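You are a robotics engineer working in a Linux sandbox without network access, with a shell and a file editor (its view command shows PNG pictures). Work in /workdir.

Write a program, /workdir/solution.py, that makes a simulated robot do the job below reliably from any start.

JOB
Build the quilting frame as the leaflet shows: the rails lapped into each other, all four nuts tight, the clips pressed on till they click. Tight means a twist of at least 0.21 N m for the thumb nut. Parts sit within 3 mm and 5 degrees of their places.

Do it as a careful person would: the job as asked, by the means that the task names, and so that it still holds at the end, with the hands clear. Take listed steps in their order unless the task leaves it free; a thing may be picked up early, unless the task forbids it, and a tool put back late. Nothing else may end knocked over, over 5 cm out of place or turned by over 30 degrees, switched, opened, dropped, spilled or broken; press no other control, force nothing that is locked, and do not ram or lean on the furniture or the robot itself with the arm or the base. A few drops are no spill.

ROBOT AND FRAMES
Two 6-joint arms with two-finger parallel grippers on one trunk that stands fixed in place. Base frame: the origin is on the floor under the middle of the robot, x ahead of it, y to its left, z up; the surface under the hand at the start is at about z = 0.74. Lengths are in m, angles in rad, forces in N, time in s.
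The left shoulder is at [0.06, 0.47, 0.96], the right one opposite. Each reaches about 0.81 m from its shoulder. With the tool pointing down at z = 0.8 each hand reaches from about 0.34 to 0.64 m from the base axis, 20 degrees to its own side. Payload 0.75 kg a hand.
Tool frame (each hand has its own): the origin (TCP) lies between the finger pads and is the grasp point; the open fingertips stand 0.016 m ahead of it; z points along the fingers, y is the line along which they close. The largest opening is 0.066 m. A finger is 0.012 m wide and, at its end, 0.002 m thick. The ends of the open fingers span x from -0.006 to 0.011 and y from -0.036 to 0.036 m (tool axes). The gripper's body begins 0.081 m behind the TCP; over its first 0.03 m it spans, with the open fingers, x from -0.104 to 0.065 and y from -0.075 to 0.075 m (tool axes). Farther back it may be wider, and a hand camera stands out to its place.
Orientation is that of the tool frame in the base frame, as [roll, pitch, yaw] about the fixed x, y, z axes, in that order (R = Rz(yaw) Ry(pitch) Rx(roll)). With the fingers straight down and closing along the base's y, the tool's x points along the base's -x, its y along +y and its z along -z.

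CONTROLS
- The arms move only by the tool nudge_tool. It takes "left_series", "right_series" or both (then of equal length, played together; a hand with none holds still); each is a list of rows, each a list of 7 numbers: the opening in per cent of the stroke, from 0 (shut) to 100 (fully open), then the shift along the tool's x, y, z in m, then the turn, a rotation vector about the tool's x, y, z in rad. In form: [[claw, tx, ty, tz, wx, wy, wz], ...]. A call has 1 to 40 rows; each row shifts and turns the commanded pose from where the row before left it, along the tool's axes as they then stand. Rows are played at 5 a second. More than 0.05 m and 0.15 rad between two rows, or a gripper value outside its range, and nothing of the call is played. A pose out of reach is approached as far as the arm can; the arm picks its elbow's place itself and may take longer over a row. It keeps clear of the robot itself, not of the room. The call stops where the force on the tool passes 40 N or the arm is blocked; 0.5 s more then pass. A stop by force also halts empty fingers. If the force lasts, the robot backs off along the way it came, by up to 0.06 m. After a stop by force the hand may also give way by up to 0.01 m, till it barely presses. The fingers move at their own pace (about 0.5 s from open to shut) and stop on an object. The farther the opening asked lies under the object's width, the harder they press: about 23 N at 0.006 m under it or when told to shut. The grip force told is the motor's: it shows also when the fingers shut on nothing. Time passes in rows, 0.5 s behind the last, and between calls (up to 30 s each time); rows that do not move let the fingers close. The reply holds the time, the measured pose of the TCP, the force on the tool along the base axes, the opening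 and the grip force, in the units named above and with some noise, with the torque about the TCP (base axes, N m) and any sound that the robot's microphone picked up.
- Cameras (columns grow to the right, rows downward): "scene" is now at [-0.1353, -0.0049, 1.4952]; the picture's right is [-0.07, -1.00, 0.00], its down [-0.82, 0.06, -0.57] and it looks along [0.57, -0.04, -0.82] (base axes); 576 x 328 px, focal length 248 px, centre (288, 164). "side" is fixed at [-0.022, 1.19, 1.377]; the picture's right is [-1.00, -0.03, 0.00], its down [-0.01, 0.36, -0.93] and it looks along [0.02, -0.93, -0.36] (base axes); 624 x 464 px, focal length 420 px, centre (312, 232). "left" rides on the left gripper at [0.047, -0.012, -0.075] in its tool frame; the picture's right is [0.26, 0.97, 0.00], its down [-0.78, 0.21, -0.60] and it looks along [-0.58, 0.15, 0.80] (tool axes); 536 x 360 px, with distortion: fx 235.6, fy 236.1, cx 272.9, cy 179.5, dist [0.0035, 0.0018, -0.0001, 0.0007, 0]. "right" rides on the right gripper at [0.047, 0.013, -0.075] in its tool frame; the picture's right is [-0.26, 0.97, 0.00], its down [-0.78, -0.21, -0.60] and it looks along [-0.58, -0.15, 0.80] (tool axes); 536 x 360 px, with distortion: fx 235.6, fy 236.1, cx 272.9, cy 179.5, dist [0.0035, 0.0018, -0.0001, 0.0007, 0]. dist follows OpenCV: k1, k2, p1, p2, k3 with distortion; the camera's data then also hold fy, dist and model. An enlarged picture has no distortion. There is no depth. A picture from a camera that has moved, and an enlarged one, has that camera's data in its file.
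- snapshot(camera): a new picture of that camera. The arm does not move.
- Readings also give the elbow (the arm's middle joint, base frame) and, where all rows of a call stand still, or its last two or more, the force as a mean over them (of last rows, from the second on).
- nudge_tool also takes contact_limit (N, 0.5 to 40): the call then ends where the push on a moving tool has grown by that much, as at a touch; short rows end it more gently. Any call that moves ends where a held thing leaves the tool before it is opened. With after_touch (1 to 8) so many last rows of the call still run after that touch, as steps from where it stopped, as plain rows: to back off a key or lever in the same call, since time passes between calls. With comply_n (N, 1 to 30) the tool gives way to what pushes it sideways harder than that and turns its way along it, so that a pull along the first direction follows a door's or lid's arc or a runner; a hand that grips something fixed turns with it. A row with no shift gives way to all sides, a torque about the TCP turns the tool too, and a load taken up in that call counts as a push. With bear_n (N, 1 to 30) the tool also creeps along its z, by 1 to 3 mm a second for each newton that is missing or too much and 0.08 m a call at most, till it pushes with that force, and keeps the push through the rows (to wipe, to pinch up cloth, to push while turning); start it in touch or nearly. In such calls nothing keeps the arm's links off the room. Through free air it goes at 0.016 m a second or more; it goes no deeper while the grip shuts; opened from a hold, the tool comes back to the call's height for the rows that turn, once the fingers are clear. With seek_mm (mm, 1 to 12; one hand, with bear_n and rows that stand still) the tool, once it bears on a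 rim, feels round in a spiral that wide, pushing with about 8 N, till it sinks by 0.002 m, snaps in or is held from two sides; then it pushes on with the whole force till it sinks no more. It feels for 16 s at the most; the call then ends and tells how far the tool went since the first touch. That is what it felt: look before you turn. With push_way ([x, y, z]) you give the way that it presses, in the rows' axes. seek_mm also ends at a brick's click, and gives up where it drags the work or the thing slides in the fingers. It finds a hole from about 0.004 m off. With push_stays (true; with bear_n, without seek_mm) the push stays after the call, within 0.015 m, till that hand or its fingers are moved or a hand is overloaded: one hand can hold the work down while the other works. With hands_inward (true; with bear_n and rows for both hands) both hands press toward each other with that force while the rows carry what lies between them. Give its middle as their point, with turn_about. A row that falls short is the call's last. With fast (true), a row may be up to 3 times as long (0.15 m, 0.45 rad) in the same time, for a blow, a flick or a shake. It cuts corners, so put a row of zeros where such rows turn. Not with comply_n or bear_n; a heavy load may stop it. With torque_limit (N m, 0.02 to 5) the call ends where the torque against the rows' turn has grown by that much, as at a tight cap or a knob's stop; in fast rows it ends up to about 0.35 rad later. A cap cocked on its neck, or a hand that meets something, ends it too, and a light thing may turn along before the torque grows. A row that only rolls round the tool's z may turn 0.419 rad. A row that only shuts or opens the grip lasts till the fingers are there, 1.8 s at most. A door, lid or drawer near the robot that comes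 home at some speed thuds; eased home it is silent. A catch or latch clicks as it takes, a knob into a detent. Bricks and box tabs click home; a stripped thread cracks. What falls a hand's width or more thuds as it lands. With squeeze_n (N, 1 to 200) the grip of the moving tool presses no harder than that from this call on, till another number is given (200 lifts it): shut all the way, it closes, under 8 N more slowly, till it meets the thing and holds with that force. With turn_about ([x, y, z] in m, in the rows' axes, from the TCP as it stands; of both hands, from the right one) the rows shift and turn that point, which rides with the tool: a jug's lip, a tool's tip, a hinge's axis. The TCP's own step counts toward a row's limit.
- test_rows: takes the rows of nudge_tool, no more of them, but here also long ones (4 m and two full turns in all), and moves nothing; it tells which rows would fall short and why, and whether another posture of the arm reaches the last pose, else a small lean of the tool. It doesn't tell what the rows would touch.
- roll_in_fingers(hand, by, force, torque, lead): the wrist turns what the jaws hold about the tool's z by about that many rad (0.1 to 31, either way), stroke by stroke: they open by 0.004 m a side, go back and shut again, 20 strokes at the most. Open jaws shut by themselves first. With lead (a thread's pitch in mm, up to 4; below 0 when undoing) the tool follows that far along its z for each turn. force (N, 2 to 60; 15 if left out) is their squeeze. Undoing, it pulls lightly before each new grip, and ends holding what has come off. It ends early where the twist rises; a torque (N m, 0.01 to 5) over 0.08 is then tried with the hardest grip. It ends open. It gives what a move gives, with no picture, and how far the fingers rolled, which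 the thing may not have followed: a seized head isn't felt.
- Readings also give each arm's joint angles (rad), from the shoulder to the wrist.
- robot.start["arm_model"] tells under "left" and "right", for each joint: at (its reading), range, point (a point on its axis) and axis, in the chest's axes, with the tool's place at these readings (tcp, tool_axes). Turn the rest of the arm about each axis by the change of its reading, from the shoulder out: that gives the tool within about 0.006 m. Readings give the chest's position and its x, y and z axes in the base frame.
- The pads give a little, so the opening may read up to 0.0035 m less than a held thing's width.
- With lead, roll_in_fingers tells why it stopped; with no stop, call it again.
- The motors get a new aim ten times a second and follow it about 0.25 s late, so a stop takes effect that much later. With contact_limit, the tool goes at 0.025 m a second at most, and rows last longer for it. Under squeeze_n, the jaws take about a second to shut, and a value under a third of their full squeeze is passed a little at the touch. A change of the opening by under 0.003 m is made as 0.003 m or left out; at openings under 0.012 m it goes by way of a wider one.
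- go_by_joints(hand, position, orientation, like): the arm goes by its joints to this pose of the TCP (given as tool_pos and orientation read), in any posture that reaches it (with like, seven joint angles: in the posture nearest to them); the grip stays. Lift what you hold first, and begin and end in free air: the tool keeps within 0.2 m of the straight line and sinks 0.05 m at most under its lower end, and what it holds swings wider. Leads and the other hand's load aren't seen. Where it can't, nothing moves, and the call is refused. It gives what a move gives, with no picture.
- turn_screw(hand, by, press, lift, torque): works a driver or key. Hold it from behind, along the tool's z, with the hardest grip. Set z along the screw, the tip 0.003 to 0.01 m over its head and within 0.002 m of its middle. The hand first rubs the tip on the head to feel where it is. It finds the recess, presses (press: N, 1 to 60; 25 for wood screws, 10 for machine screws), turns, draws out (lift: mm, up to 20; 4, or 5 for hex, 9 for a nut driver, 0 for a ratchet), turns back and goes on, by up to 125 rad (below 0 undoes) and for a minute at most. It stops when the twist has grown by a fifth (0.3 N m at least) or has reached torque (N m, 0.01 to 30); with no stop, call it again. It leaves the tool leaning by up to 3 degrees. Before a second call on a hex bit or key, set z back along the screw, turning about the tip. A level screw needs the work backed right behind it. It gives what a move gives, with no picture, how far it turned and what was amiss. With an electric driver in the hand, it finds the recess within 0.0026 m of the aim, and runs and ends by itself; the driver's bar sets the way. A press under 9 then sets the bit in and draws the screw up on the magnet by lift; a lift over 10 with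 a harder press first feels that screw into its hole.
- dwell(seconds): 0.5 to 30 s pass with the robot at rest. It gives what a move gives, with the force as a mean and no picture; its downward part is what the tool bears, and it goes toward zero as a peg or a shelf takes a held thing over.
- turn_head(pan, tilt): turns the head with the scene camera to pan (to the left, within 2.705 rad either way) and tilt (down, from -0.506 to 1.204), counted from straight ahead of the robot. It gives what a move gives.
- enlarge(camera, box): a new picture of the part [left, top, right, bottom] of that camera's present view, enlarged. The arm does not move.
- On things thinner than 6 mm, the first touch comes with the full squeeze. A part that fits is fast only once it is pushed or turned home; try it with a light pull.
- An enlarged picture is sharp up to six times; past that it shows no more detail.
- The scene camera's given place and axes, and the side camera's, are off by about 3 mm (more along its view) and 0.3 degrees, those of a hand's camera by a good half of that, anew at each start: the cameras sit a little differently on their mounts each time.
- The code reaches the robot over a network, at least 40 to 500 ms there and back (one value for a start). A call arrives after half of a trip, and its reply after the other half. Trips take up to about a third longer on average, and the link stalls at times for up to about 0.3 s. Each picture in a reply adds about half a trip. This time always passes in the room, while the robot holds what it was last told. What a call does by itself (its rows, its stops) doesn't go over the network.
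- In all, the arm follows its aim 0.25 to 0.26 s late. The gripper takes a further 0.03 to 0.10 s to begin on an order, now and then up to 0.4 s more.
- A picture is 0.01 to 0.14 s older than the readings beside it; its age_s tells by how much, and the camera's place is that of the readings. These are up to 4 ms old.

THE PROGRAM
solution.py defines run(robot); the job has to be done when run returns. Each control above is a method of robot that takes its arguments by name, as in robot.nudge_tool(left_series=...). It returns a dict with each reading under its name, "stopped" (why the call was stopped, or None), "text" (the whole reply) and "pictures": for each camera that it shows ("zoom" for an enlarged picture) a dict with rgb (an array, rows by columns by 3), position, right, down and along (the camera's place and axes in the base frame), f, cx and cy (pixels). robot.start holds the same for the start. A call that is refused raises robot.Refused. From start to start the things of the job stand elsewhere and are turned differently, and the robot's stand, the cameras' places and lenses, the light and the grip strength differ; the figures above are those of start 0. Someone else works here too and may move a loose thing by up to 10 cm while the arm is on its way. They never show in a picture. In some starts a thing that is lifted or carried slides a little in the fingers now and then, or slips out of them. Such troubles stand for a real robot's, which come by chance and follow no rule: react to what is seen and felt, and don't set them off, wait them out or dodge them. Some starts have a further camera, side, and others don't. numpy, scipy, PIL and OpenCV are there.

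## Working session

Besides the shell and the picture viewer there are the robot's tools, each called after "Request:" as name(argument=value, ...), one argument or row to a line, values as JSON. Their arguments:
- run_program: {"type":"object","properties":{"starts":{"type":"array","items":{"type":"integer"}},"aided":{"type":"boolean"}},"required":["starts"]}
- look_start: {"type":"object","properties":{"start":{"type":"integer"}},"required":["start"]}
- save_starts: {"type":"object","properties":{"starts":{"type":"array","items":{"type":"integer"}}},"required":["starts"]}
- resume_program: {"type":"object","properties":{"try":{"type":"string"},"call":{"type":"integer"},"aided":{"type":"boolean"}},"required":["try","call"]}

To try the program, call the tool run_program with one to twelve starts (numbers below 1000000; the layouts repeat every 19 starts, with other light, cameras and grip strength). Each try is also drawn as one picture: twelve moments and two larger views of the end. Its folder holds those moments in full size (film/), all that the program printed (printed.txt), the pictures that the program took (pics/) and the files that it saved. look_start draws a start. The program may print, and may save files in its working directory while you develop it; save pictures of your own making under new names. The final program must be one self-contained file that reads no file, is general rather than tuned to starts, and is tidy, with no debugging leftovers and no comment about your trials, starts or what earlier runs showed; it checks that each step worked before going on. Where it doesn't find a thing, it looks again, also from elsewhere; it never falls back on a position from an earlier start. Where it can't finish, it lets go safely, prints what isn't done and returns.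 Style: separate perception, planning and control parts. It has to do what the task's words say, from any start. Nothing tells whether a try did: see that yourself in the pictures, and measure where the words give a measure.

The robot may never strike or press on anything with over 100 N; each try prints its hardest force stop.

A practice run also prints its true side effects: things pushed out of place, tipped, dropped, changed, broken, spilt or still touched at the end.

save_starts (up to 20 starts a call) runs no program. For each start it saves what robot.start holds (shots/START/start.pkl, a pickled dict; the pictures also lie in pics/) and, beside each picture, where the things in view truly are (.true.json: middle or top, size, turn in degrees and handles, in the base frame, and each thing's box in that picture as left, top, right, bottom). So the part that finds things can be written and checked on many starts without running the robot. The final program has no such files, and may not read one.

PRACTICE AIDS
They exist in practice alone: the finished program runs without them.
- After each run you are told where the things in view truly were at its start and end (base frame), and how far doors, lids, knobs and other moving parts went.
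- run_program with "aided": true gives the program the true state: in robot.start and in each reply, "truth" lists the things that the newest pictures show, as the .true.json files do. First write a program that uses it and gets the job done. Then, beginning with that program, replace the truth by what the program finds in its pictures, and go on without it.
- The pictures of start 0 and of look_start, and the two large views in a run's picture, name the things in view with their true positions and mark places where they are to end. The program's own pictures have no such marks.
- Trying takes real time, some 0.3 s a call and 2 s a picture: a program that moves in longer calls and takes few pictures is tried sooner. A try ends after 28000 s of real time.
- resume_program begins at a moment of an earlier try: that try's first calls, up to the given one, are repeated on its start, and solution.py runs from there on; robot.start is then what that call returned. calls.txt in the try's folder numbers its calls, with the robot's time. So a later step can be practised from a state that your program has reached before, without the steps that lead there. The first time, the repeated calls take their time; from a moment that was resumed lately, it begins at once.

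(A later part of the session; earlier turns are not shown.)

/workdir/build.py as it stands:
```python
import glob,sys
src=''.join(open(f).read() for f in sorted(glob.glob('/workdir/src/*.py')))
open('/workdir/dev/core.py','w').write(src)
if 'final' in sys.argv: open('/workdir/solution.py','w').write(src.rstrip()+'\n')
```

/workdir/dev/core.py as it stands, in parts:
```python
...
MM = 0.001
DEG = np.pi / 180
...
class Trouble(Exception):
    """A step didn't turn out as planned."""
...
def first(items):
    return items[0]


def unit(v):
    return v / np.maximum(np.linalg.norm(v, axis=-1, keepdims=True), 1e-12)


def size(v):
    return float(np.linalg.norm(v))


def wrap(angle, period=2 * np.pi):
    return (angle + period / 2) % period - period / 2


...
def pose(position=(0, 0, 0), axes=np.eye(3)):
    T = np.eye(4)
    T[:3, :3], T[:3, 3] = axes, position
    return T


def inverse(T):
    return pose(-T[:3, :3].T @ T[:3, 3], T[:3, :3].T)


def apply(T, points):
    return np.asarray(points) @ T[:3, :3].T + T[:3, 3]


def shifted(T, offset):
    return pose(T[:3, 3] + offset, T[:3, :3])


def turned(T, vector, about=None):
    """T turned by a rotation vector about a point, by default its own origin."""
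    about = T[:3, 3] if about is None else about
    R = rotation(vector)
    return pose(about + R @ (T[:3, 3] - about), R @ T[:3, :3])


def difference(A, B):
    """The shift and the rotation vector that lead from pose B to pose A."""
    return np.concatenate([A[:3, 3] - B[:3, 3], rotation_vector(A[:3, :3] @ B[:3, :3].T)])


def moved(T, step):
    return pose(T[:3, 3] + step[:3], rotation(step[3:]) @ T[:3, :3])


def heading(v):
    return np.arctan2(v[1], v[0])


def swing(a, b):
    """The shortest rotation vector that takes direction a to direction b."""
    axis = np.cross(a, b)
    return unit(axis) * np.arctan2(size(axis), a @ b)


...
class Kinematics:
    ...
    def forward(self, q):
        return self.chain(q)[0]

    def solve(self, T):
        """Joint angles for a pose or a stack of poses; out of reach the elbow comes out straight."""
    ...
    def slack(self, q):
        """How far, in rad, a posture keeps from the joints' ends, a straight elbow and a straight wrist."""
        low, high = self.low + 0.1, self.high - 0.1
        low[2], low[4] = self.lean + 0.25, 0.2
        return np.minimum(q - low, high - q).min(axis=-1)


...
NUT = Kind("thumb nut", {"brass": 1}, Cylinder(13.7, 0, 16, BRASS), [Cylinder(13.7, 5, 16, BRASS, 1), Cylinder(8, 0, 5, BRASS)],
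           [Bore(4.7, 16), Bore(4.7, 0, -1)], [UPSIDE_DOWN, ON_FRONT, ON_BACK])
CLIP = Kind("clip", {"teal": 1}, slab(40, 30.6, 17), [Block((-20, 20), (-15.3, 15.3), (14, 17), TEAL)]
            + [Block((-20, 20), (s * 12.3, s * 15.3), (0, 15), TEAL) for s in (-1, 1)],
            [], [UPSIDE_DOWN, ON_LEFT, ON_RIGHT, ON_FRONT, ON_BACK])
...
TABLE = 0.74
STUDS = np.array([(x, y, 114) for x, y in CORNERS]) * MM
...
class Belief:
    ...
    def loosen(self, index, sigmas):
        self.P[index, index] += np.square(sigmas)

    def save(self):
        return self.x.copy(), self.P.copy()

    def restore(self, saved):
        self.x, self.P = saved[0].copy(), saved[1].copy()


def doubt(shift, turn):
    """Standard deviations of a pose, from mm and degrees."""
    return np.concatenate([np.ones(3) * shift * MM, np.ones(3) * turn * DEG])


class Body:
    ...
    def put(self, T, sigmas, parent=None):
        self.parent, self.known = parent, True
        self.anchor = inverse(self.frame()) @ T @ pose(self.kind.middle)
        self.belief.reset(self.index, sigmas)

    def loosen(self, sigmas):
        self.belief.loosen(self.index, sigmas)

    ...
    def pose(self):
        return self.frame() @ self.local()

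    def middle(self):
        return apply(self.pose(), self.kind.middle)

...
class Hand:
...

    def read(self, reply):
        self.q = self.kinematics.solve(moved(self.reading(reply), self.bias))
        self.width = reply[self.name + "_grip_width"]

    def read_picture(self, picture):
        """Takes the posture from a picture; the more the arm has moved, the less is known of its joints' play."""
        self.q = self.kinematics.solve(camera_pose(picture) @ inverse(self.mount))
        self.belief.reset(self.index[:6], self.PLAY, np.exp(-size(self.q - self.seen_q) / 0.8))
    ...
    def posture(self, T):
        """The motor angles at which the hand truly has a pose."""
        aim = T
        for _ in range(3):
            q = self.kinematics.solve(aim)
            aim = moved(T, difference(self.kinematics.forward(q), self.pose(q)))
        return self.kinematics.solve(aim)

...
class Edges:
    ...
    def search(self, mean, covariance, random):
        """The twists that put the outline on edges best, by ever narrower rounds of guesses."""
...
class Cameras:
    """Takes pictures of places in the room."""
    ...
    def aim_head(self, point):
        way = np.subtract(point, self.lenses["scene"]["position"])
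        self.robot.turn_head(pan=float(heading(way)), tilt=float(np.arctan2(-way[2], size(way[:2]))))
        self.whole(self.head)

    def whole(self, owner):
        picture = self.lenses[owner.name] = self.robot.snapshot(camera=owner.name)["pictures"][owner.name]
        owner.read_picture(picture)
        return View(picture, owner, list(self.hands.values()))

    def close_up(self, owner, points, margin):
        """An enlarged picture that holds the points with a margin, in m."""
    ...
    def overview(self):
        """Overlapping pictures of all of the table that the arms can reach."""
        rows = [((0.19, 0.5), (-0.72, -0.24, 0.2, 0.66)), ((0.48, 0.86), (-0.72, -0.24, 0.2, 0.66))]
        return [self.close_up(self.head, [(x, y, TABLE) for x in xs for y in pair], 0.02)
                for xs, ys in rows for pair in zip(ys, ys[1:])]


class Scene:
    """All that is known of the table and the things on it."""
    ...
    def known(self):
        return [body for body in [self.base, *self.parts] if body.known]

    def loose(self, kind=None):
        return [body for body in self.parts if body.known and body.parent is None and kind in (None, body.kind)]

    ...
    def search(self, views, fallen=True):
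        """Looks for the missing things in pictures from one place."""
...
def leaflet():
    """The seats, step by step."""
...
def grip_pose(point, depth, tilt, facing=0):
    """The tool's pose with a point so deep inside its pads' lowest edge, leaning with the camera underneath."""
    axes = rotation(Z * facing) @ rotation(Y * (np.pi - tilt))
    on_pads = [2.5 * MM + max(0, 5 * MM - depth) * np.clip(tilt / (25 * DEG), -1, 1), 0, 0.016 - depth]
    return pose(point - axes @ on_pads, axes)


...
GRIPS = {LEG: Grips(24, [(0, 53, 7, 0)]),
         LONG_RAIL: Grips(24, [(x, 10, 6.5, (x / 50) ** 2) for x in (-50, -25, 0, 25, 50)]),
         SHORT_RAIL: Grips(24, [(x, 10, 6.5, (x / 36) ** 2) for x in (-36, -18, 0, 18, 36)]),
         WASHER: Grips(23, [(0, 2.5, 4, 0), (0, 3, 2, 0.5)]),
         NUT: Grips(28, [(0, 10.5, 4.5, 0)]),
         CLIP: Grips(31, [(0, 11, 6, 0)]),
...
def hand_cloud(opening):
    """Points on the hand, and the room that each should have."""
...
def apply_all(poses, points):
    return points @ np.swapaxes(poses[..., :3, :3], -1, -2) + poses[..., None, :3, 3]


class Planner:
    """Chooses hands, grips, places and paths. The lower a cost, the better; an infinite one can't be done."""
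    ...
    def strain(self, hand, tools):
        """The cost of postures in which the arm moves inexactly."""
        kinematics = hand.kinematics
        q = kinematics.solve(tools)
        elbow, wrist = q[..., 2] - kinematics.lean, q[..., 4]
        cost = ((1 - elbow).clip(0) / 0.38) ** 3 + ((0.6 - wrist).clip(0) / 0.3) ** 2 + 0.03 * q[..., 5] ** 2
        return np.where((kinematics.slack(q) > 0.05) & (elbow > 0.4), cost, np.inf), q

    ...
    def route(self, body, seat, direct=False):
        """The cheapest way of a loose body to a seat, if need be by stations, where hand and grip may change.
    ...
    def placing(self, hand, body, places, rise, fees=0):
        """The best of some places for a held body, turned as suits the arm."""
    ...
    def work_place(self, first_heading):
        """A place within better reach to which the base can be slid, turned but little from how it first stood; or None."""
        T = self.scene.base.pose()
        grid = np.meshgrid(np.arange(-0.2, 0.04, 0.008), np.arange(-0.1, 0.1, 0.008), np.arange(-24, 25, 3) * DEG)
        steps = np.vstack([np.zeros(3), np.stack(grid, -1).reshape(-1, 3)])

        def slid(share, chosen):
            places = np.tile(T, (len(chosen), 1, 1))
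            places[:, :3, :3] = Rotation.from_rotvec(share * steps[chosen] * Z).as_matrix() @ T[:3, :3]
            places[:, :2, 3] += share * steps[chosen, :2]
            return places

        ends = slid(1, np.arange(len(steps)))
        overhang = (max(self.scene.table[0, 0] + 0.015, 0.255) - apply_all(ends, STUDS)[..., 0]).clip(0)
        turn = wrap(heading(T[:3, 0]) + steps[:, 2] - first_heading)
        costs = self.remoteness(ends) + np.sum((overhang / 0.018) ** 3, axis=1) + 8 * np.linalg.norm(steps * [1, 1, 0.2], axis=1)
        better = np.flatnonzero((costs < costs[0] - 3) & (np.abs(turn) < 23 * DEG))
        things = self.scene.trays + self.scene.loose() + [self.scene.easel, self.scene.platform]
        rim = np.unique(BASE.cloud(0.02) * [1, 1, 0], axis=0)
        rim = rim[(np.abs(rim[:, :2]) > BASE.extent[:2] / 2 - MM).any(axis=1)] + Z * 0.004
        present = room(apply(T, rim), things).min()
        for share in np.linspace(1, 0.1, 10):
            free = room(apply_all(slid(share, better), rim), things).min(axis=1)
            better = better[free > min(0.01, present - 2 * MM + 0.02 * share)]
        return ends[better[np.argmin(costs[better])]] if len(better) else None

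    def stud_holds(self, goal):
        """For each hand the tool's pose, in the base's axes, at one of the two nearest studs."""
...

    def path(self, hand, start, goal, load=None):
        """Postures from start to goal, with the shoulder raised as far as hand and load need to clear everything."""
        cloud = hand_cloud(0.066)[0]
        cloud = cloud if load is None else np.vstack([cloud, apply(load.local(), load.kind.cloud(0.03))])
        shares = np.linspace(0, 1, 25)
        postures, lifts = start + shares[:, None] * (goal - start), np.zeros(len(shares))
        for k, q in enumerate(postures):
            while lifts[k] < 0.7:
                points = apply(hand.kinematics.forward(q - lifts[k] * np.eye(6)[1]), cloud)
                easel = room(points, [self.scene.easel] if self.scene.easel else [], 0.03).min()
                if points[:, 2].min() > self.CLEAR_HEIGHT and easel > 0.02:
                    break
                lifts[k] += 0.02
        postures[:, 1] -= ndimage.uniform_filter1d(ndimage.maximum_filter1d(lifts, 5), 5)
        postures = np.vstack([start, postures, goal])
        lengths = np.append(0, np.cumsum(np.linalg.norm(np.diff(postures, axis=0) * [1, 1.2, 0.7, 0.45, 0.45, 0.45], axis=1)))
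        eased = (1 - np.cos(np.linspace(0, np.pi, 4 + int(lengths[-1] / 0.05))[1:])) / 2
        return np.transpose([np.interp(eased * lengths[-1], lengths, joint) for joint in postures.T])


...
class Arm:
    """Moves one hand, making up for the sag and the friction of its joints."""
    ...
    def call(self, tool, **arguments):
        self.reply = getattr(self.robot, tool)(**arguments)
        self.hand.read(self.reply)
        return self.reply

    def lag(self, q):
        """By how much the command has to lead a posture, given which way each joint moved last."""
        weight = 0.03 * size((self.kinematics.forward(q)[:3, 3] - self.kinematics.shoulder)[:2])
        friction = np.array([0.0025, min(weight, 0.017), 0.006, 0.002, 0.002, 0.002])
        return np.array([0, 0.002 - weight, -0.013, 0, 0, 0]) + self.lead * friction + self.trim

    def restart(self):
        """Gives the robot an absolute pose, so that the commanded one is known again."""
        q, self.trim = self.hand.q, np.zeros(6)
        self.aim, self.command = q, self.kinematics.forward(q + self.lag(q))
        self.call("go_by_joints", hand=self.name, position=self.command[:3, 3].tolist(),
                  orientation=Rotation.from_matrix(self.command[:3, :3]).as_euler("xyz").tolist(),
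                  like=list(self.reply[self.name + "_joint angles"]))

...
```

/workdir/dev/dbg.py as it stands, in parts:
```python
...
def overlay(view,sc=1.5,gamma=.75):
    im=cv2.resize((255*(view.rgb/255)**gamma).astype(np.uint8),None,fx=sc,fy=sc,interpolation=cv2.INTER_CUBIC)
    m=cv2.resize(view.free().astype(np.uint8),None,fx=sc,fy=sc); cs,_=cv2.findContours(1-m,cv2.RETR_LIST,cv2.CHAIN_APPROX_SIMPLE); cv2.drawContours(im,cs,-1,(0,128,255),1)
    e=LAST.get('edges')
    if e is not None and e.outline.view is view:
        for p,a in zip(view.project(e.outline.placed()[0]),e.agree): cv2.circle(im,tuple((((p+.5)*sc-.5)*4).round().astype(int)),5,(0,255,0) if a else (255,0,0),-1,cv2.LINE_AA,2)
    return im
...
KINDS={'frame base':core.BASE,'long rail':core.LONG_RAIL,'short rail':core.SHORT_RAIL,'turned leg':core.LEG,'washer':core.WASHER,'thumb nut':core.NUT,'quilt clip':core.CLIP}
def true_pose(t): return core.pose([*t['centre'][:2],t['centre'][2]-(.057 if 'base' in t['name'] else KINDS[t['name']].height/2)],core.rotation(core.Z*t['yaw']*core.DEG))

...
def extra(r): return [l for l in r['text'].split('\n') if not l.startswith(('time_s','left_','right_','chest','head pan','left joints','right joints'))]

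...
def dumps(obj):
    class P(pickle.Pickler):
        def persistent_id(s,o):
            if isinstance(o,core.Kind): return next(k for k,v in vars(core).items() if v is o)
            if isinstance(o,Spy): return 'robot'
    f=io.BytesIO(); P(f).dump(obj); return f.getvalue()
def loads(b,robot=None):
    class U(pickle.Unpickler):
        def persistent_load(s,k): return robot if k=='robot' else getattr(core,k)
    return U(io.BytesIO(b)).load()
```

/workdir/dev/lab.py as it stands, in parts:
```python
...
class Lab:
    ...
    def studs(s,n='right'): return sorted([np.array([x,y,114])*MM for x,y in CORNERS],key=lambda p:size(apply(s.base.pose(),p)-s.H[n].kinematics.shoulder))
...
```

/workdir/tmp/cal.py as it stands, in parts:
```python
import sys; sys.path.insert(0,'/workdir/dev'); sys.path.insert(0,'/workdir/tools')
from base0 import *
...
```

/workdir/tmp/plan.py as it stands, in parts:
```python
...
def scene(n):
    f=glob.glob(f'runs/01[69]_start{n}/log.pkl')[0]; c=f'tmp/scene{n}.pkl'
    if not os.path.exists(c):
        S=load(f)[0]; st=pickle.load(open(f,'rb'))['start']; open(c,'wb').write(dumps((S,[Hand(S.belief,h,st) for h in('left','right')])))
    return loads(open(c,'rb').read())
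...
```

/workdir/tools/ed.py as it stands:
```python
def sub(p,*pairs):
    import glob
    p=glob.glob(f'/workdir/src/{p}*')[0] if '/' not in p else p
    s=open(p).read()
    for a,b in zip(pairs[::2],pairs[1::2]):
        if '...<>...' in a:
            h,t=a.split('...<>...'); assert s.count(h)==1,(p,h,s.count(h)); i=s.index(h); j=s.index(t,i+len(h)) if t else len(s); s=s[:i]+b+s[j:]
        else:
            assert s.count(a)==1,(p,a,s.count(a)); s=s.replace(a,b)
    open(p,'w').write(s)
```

```bash
cd /workdir && cat > /tmp/e.py <<'E'
import sys; sys.path.insert(0,'/workdir/tools')
from ed import sub
sub('50_','''        better = np.flatnonzero(''','''        for clip in self.scene.loose(CLIP):     # the fingers' rack needs room beside it
            rack = apply(clip.pose(), np.linspace(-0.075 * Y, 0.075 * Y, 7))
            gaps = np.linalg.norm((apply_all(ends, STUDS)[:, :, None] - rack)[..., :2], axis=-1).min(axis=(1, 2))
            costs += ((0.055 - gaps).clip(0) / 0.01) ** 2
        better = np.flatnonzero(''',
'''    def path(self''','''    def vantages(self, hand, target, distance):
        """Poses of the tool from which its camera sees a point, each from another side."""
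        outward, found = heading(target - hand.kinematics.shoulder), []
        for facing, tilt in np.array([(0, -10), (40, 10), (-40, 0), (0, 20), (70, -20), (-70, -20)]) * DEG:
            T = grip_pose(target, 0, tilt, outward + facing)
            T = shifted(T, target - apply(T @ hand.mount, Z * distance))
            if self.strain(hand, T)[0] < 1:
                found.append(T)
        return found

    def path(self''')
sub('60_','    def play(self...<>...','''    def rows(self, poses):
        """The rows that command these poses."""
        rows = []
        for T in poses:
            step, start = difference(T, self.command), self.command
            count = 1 + int(max(size(step[:3]) / 0.048, size(step[3:]) / 0.145))
            for k in range(count):
                between = moved(start, step * (k + 1) / count)
                rows.append([100 * self.opening / self.STROKE, *difference(inverse(self.command) @ between, pose()).tolist()])
                self.command = between
        return rows

    def leading(self, postures):
        """The poses to command for the arm to pass through these postures."""
        poses = []
        for q in postures:
            lead, self.lead = self.lead, np.clip(self.lead + (q - self.aim) / 0.001, -1, 1)
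            if not poses and np.abs(self.lead - lead)[1:3].max() > 1:
                poses.append(self.kinematics.forward(self.aim + self.lag(self.aim)))
            poses.append(self.kinematics.forward(q + self.lag(q)))
            self.aim = q
        return poses

    def straight(self, T, step):
        """The postures on the straight way to a true pose."""
        start = self.kinematics.forward(self.aim)
        way = difference(self.kinematics.forward(self.hand.posture(T)), start)
        count = 1 + int(max(size(way[:3]) / step, size(way[3:]) / 0.12))
        return [self.kinematics.solve(moved(start, way * (k + 1) / count)) for k in range(count)]

    def follow(self, postures, **options):
        if self.kinematics.slack(np.array(postures)).min() < min(-0.09, self.kinematics.slack(self.aim) - 0.05):
            raise Trouble("the way leads past a joint's end")
        return play({self: self.rows(self.leading(postures))}, **options)

    def line(self, T, step=0.02, **options):
        return self.follow(self.straight(T, step), **options)

    def settle(self, T, points, tolerance, tries=8):
        """Brings points of the tool to where they lie with the tool at T; gives the greatest miss."""
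        goal = self.hand.posture(T)
        for k in range(tries + 1):
            miss = np.linalg.norm((apply(T, points) - apply(self.hand.pose(), points)) * [1, 1, 0.5], axis=-1).max()
            if k == tries or miss < tolerance * (1 + 0.1 * k):
                return miss
            self.trim = np.clip(self.trim + 0.5 * (self.aim - self.hand.q), -0.025, 0.025)
            self.aim = self.hand.q
            self.follow([goal])

    def grip(self, opening, **options):
        self.opening = opening
        play({self: self.rows([self.command] * 2)}, **options)
        return self.hand.width


def play(series, **options):
    """Plays the rows of one arm or both; tells whether all were played."""
    length = max(map(len, series.values()))
    series = {arm: [[rows[0][0], 0, 0, 0, 0, 0, 0]] * (length - len(rows)) + rows for arm, rows in series.items()}
    for k in range(0, length, 40):
        reply = first(list(series)).robot.nudge_tool(
            **{arm.name + "_series": rows[k:k + 40] for arm, rows in series.items()}, **options)
        for arm in series:
            arm.read(reply)
        if reply["stopped"]:
            return False
    return True
''','    def call(self...<>...    def lag(','''    def read(self, reply):
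        self.reply = reply
        self.hand.read(reply)
        if reply["stopped"]:
            self.aim, self.command = self.hand.q, self.kinematics.forward(self.hand.q)

''','''        self.call("go_by_joints"...<>...
    def rows''','''        self.read(self.robot.go_by_joints(hand=self.name, position=self.command[:3, 3].tolist(),
                                          orientation=Rotation.from_matrix(self.command[:3, :3]).as_euler("xyz").tolist(),
                                          like=list(self.reply[self.name + "_joint angles"])))
''')
E
python3 /tmp/e.py
cat > src/70_build.py <<'E'


class Builder:
    """Does the job, step by step, and checks each step."""

    PADS = Z * 0.01

    def __init__(self, robot):
        self.scene = Scene()
        self.base, self.cameras = self.scene.base, Cameras(robot, self.scene.belief)
        self.arms = {hand: Arm(robot, hand) for hand in self.cameras.hands.values()}
        self.planner = Planner(self.scene, list(self.arms))
        self.steps, self.arm, self.held = leaflet(), None, None

    # ---- Moving about

    def use(self, hand):
        """Makes a hand the working one; the other waits aside."""
        if self.arm is not self.arms[hand]:
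            self.park()
            self.arm = self.arms[hand]
            self.arm.restart()

    def park(self):
        if self.arm:
            side = np.sign(self.arm.kinematics.shoulder[1])
            self.travel(grip_pose(np.array([0.25, 0.68 * side, 1.05]), 0, 0, 45 * DEG * side))
            self.arm = None

    def travel(self, T):
        arm = self.arm
        if not self.held:
            arm.opening = Arm.STROKE
        self.expect(arm.follow(self.planner.path(arm.hand, arm.aim, arm.hand.posture(T), self.held)))

    def move(self, T, step=0.02):
        self.expect(self.arm.line(T, step))

    def expect(self, arrived):
        if self.held and abs(self.arm.hand.width + MM - GRIPS[self.held.kind].width) > 0.005:
            raise Trouble(f"the {self.held.kind.name} has left the fingers")
        if not arrived:
            raise Trouble("the arm was stopped: " + self.arm.reply["stopped"])

    # ---- Looking

    def watch(self, view, *bodies):
        shares = self.scene.track(view, bodies)
        for body in bodies:
            if shares.get(body, 1) < 0.4:
                raise Trouble(f"the {body.kind.name} isn't seen where it should be")

    def look(self, *bodies):
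        self.watch(self.cameras.whole(self.arm.hand), *bodies)

    def look_from_head(self, points):
        return self.scene.fit(self.cameras.close_up(self.cameras.head, points, 0.06))

    def survey(self):
        self.park()
        self.scene.survey(self.cameras.overview())

    def look_round(self, hand, targets):
        """Looks at places with a hand's camera, which shows both the things there and the arm's errors."""
        self.use(hand)
        for k, target in enumerate(targets):
            vantages = self.planner.vantages(hand, target, 0.31)
            for T in np.roll(vantages, -k, 0)[:3]:
                self.travel(T)
                view, before = self.cameras.whole(hand), self.scene.belief.save()
                if np.median([0, *self.scene.fit(view).values()]) > 0.6:
                    self.scene.search([view])
                    break
                self.scene.belief.restore(before)

    def get_bearings(self):
        for hand in self.arms:
            self.use(hand)
        self.cameras.aim_head((0.45, -0.03, TABLE))
        self.survey()
        if not self.base.known:
            raise Trouble("the base isn't seen")
        for hand in self.arms:
            tray = min((tray.pose()[:3, 3] for tray in self.scene.trays), key=lambda p: size(p - hand.kinematics.shoulder))
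            self.look_round(hand, [tray + share * (self.base.middle() - tray) for share in (0.5, 0, 0, 1)])

    # ---- Taking and leaving

    def close_on(self, body, hold):
        """Closes the hand on a body, looking again at each stage of the approach."""
        arm, grips = self.arm, GRIPS[body.kind]
        self.travel(body.pose() @ hold @ pose(-Z * Planner.APPROACH))
        self.look(body)
        for gap, arm.opening in ((0.055, Arm.STROKE), (0.03, max(grips.opening, 0.034))):
            self.move(body.pose() @ hold @ pose(-Z * gap))
            self.look(body)
        T = body.pose() @ hold
        arm.settle(T @ pose(-Z * 0.025), self.PADS, 0.0012, 4)
        self.move(T @ pose(-Z * MM), 0.006)
        arrived = size(apply(arm.hand.pose(), self.PADS) - apply(T, self.PADS)) < 0.006
        if not arrived or arm.settle(T, self.PADS, MM, 3) > 0.003 or abs(arm.grip(0) + MM - grips.width) > 0.004:
            self.planner.failures.append(T)
            raise Trouble(f"the fingers didn't close on the {body.kind.name}")

    def pick(self, body, hold):
        hand = self.arm.hand
        self.close_on(body, hold)
        local = inverse(hand.pose()) @ body.pose()
        local = turned(local, swing((local @ hold)[:3, 1], Y), self.PADS)
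        local = shifted(local, -Y * apply(local @ hold, self.PADS)[1])
        body.put(hand.pose() @ local, doubt([1, 0.5, 1], [1.5, 2, 1]), hand)
        self.held = body
        self.move(shifted(hand.pose(), Z * 0.035), 0.007)
        self.look(body)

    def let_go(self, parent=None):
        """Opens the hand and draws it back."""
        arm, body, self.held = self.arm, self.held, None
        if body:
            body.put(body.pose(), doubt([1, 1, 2], 2 * min(1, 0.1 / body.kind.extent[0])), parent)
        arm.grip(min(Arm.STROKE, max(arm.opening, arm.hand.width + 0.014)))
        self.move(arm.hand.pose() @ pose(-Z * 0.045), 0.012)

    def set_down(self, places, fees=0):
        body = self.held
        place = self.planner.placing(self.arm.hand, body, places, 0.04, fees)
        self.travel(shifted(place, Z * 0.025) @ inverse(body.local()))
        self.look_at_load()
        self.move(shifted(place, Z * 0.008) @ inverse(body.local()), 0.008)
        self.arm.settle(shifted(place, Z * 0.006) @ inverse(body.local()), self.PADS, 0.0012, 4)
        self.move(place @ inverse(body.local()), 0.002)
        self.let_go()
        self.look(body)

    def look_at_load(self, *more):
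        """A load may have slid in the fingers on its way."""
        self.held.loosen(doubt([0.8, 0, 0.8], [0, 1.5, 0]))
        self.look(self.held, *more)

    # ---- Bringing the base within reach

    def draw_base_near(self, goal):
        """Slides the base by two studs, one in each hand."""
        holds = dict(zip(self.arms.values(), self.planner.stud_holds(goal)))
        self.park()
        try:
            for self.arm, hold in holds.items():
                self.close_on(self.base, hold)
                self.base.loosen(self.base.freedom() / 4)
            start = self.base.pose()
            way = difference(goal, start)
            places = [moved(start, share * way) for share in np.linspace(0, 1 + 0.003 / max(0.05, size(way[:3])), 30)[1:]]
            grips = {arm: inverse(start) @ arm.hand.pose() for arm in holds}
            play({arm: arm.rows(arm.leading([arm.hand.posture(T @ grips[arm]) for T in places])) for arm in holds})
            (a, b), (c, d) = zip(*[(apply(start @ grips[arm], self.PADS), apply(arm.hand.pose(), self.PADS)) for arm in holds])
            end = turned(start, Z * wrap(heading(d - c) - heading(b - a)), (a + b) / 2)
            self.base.slide(shifted(end, (c + d - a - b) / 2 * [1, 1, 0]))
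        finally:
            for self.arm in holds:
                self.let_go()
                self.park()

    # ---- Mounting

    def fetch(self, seat):
        """Gets a part into a hand that can put it on a seat, changing hand or grip on the way if need be."""
        candidates = sorted(self.scene.loose(seat.kind), key=lambda body: self.planner.route(body, seat, True)[0])
        for body in candidates:
            for _ in range(4):
                cost, hand, hold, station = self.planner.route(body, seat)
                if cost == np.inf:
                    break
                self.use(hand)
                self.pick(body, hold)
                if station is None:
                    return
                self.set_down(station)
        raise Trouble(f"no {seat.kind.name} can be brought to its place")

    def over(self, place, rise):
        """The tool's pose that holds the load above a place on the base."""
        return shifted(self.base.pose() @ place, Z * rise) @ inverse(self.held.local())

    def offsets(self, body, place):
        """How far the bores or ends of a body are from where they belong."""
        return apply(body.pose(), body.kind.marks) - apply(self.base.pose() @ place, body.kind.marks)

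    def mount(self, seat):
        arm, body = self.arm, self.held
        place = inverse(self.base.pose()) @ self.planner.placing(arm.hand, body, self.base.pose() @ seat.place, seat.entry + 0.015)
        tops = apply(self.base.pose() @ place, body.kind.marks) + Z * seat.entry
        sight = (self.over(place, 0) @ arm.hand.mount)[:3, 2]
        beyond = unit(sight * [1, 1, 0]) * 0.05 * max(0, -sight[2] - 0.4) * body.kind.round
        self.travel(shifted(self.over(place, seat.entry + 0.022), beyond))
        self.look_at_load(self.base)
        self.watch(self.cameras.close_up(arm.hand, [*tops, body.middle()], 0.025))
        for _ in range(5):
            self.move(self.over(place, seat.entry + 0.006), 0.008)
            self.look(body)
            self.look_from_head(tops)
            arm.settle(self.over(place, seat.entry + 0.002), apply(body.local(), body.kind.marks), 0.0005)
            self.move(self.over(place, seat.entry - 0.005), 0.002)
            entered = self.offsets(body, place)[:, 2].max() < seat.entry - 0.0025
            self.base.loosen(self.base.freedom() / 4)
            if entered:
                break
        else:
            raise Trouble(f"the {body.kind.name} doesn't go on")
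        self.lower(place, seat)
        self.let_go(self.base)
        seat.body = body
        self.base.loosen(self.base.freedom() / 2)
        self.look(self.base, body)
        self.look_from_head(tops)
        seat.done = body.kind is not NUT

    def lower(self, place, seat):
        arm, body = self.arm, self.held
        tips = apply(inverse(body.local()), hand_cloud(0.024)[0][:4])
        rise = 0.005 if body.kind is NUT else max(0, -tips[:, 2].min())
        for _ in range(4):
            arm.line(self.over(place, rise), 0.003, contact_limit=12)
            if self.offsets(body, place)[:, 2].mean() < rise + 0.002:
                return

    def build(self):
        if self.scene.easel is None:
            self.get_bearings()
            first_heading = heading(self.base.pose()[:3, 0])
            for _ in range(3):
                goal = self.planner.work_place(first_heading)
                if goal is None:
                    break
                self.draw_base_near(goal)
                self.survey()
        for step in self.steps:
            left = [seat for seat in step if not seat.body]
            left.sort(key=lambda seat: -min(self.planner.route(body, seat, True)[0] for body in self.scene.loose(seat.kind)))
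            for seat in left:
                self.fill(seat)
        self.park()

    def fill(self, seat):
        self.fetch(seat)
        self.mount(seat)


def run(robot):
    Builder(robot).build()
E
cat > /tmp/e.py <<'E'
import sys; sys.path.insert(0,'/workdir/tools')
from ed import sub
sub('20_','''        self.corners = box''','''        self.marks = np.array([bore.at for bore in bores if bore.facing < 0] or [0 * X] * self.round
                              or [X * self.extent[0] / 2, -X * self.extent[0] / 2])
        self.corners = box''')
sub('30_','''    def freedom(self):''','''    def slide(self, T):
        """Notes that it was slid along the table to about this pose."""
        self.anchor = moved(T @ pose(self.kind.middle), -self.belief.x[self.index])
        self.loosen(self.freedom())

    def freedom(self):''')
E
python3 /tmp/e.py; python3 build.py
cat > dev/trace.py <<'E'
"""dev harness: text trace, overlays, checkpoints for resume"""
import os,sys,json,glob
from dbg import *
from core import *
import core
np.set_printoptions(precision=1,suppress=True,linewidth=250)
class Tap(Spy):
    n=0; t=0; last=None
    def __getattr__(s,name):
        f=getattr(s._r,name)
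        def g(**kw):
            r=f(**kw); s.n+=1; s.truth=r.get('truth') or s.truth; s.t=r.get('time_s',s.t)
            if name in('nudge_tool','roll_in_fingers'):
                s.last=r; e=[l for l in extra(r) if l.strip()]; h='left' if 'left_series' in kw or kw.get('hand')=='left' else 'right'
                CALLS.write(f"{s.n} {s.t:.0f} {h[0]} rows{len(kw.get(h+'_series',[]))} { {k:v for k,v in kw.items() if 'series' not in k} or ''} p{r[h+'_tool_pos']} F{r[h+'_force']} T{r[h+'_torque']} w{r[h+'_grip_width']} g{r[h+'_gripper_force']} {e or ''}\n"); CALLS.flush()
                if r['stopped'] or any('sound' in l for l in e): say('!',str(r['stopped'])[:70],[l for l in e if 'sound' in l],r[h+'_force'])
            return r
        return g
D=[0]; R=None; B=None
def say(*a): LOG.write(f'{R.n:4d} {R.t:4.0f} '+' '*D[0]+' '.join(str(x) for x in a)+'\n'); LOG.flush()
def nm(x):
    if isinstance(x,Body): return x.kind.name+str(x.index[0]//6)
    if isinstance(x,Seat): return f'{x.kind.name}@{(x.place[:2,3]*1000).round()}'
    if isinstance(x,Hand): return x.name
    if isinstance(x,(float,np.floating)): return '%.4g'%x
    if isinstance(x,(bool,np.bool_,str,int)): return str(x)
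    return ''
def spy(cls,name,after=None,before=True):
    f=getattr(cls,name,None)
    if f is None: return
    def g(s,*a,**k):
        if before: say(name,*map(nm,a),before(s,*a) if callable(before) else '')
        D[0]+=1
        try: r=f(s,*a,**k)
        except Trouble as e:
            if not hasattr(e,'told'): e.told=1; say('TROUBLE',e)
            raise
        finally: D[0]-=1
        if after: say(name+':',after(s,r,*a))
        return r
    setattr(cls,name,g)
def truth(b):
    l=[t for t in R.truth or [] if KINDS.get(t['name']) is b.kind]
    if not l: return ''
    t=min(l,key=lambda t:size(t['centre']-b.middle())); return f"true-belief {(apply(true_pose(t),b.kind.middle)-b.middle())*1000} z{t['foot_top_z'][0]} tilt{t['tilt']}"
def brief(sh): return ' '.join('%s%d'%(b.kind.name[:2],min(9,x*10)) for b,x in sh.items())
def keep(view): cv2.imwrite(f'ov/{R.n:04d}.jpg',overlay(view,1)[...,::-1])
def hook():
    tilt=lambda T:int(round(np.arctan2(-T[2,0],-T[2,2])/DEG))
    for n in 'survey look_round draw_base_near set_down mount recover tighten hunt press_home reseat wiggle tumble'.split(): spy(Builder,n)
    spy(Builder,'close_on',lambda s,r,b,h:f'w {s.arm.hand.width} {truth(b)}',lambda s,b,h:f'{s.arm.name} tilt {tilt(h)} at {b.middle()*1000} up {b.pose()[:3,2]*57}')
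    spy(Builder,'pick',lambda s,r,b,h:f'in hand {difference(b.local()@pose(b.kind.middle),inverse(h)@pose(b.kind.middle))*[1e3,1e3,1e3,57,57,57]}',False)
    spy(Builder,'offsets',lambda s,r,b,p:f"{(r*1000).ravel()} F{s.arm.reply[s.arm.name+'_force'] if s.arm else ''}",False)
    spy(Arm,'settle',lambda s,r,*a:'%.2f'%(r*1e3),False)
    spy(Scene,'survey',lambda s,r,*a:f'known {len(s.known())} base {s.base.middle()*1000} {heading(s.base.pose()[:3,0])/DEG:.1f} fallen {[nm(b) for b in s.known() if b.pose()[2,2]<.8]}',False)
    tr=Scene.track
    def track(s,view,watched):
        P=[b.local()@pose(b.kind.middle) for b in watched]; r=tr(s,view,watched); keep(view)
        say('look',brief(r),*[f'| {nm(b)} {difference(b.local()@pose(b.kind.middle),p)*[1e3,1e3,1e3,57,57,57]}' for b,p in zip(watched,P)]); return r
    Scene.track=track; ft=Scene.fit
    def fit(s,view,bodies=None):
        r=ft(s,view,bodies)
        if sys._getframe(1).f_code.co_name not in('track','confirm','survey'): keep(view); say('fit',view.owner.name,brief(r))
        return r
    Scene.fit=fit
    for n in('fill','tighten'):
        if not hasattr(Builder,n): continue
        def cp(s,*a,f=getattr(Builder,n),n=n):
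            open(f'cp/{R.n}.pkl','wb').write(dumps(s)); say('==',n,*map(nm,a)); r=f(s,*a)
            b=getattr(a[0],'body',None)
            if b: say('== done',(apply(b.local(),b.kind.middle)-apply(a[0].place,b.kind.middle))*1000,truth(b))
            return r
        setattr(Builder,n,cp)
def main(body=None,resume=None):
    def run(robot):
        global R,B,LOG,CALLS
        for d in('ov','cp'): os.makedirs(d,exist_ok=True)
        R=Tap(robot); LOG=open('trace.txt','w'); CALLS=open('moves.txt','w'); hook()
        try:
            if resume:
                R.n=resume[1]; B=loads(open(f'/workdir/runs/{resume[0]}/cp/{resume[1]}.pkl','rb').read(),R)
            else: B=Builder(R)
            body(B,R) if body else B.build()
        except Exception: print(traceback.format_exc(limit=-3)); say(traceback.format_exc())
        open(f'cp/{R.n}.pkl','wb').write(dumps(B)); say('END')
    return run
E
mv dev/trace.py dev/tracer.py
cat > solution.py <<'E'
import sys; sys.path.insert(0,'/workdir/dev')
from tracer import *
run=main()
E
```

```text
(no output)
```

Request:
run_program(
  starts=[17],
  aided=true,
)

```text
start 17: the program ran to its end; ended at 363 s after 219 calls; force stops 0; side effects: none; picture: runs/020_start17/film.png
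truly, at the start (base frame, m): frame base middle [0.466, -0.075, 0.797], turned -169.0 degrees; long rail middle [0.435, 0.162, 0.757], turned 6.0 degrees; short rail middle [0.424, 0.27, 0.757], turned 6.0 degrees; long rail middle [0.429, 0.216, 0.757], turned 6.0 degrees; short rail middle [0.364, 0.319, 0.757], turned -166.0 degrees; turned leg middle [0.563, -0.269, 0.778], turned -90.0 degrees; washer middle [0.413, -0.269, 0.757], turned -90.0 degrees; turned leg middle [0.543, -0.312, 0.778], turned -69.0 degrees; washer middle [0.413, -0.323, 0.757], turned -90.0 degrees; turned leg middle [0.54, -0.369, 0.778], turned -61.0 degrees; washer middle [0.413, -0.377, 0.757], turned -90.0 degrees; turned leg middle [0.563, -0.431, 0.778], turned -90.0 degrees; washer middle [0.413, -0.431, 0.757], turned -90.0 degrees; thumb nut middle [0.488, -0.269, 0.756], turned -90.0 degrees; quilt clip middle [0.338, -0.269, 0.756], turned 0.0 degrees; thumb nut middle [0.488, -0.323, 0.756], turned -90.0 degrees
truly, at the end (base frame, m): frame base middle [0.371, -0.064, 0.797], turned -175.0 degrees; long rail middle [0.435, 0.162, 0.757], turned 6.0 degrees; short rail middle [0.424, 0.27, 0.757], turned 6.0 degrees; long rail middle [0.429, 0.216, 0.757], turned 6.0 degrees; short rail middle [0.364, 0.319, 0.757], turned -166.0 degrees; turned leg middle [0.475, 0.021, 0.79], turned -123.0 degrees; washer middle [0.413, -0.269, 0.757], turned -90.0 degrees; turned leg middle [0.488, -0.129, 0.79], turned -43.0 degrees; washer middle [0.413, -0.323, 0.757], turned -90.0 degrees; turned leg middle [0.255, 0.001, 0.79], turned -4.0 degrees; washer middle [0.413, -0.377, 0.757], turned -90.0 degrees; turned leg middle [0.268, -0.148, 0.79], turned -66.0 degrees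; thumb nut middle [0.488, -0.269, 0.756], turned -90.0 degrees; quilt clip middle [0.338, -0.269, 0.756], turned 0.0 degrees; thumb nut middle [0.488, -0.323, 0.756], turned -90.0 degrees; quilt clip middle [0.338, -0.323, 0.756], turned 0.0 degrees
Traceback (most recent call last):
  File "/workdir/dev/core.py", line 1661, in mount
    self.look(self.base, body)
    ~~~~~~~~~^^^^^^^^^^^^^^^^^
  File "/workdir/dev/core.py", line 1502, in look
    self.watch(self.cameras.whole(self.arm.hand), *bodies)
    ~~~~~~~~~~^^^^^^^^^^^^^^^^^^^^^^^^^^^^^^^^^^^^^^^^^^^^
  File "/workdir/dev/core.py", line 1499, in watch
    raise Trouble(f"the {body.kind.name} isn't seen where it should be")
core.Trouble: the leg isn't seen where it should be
```

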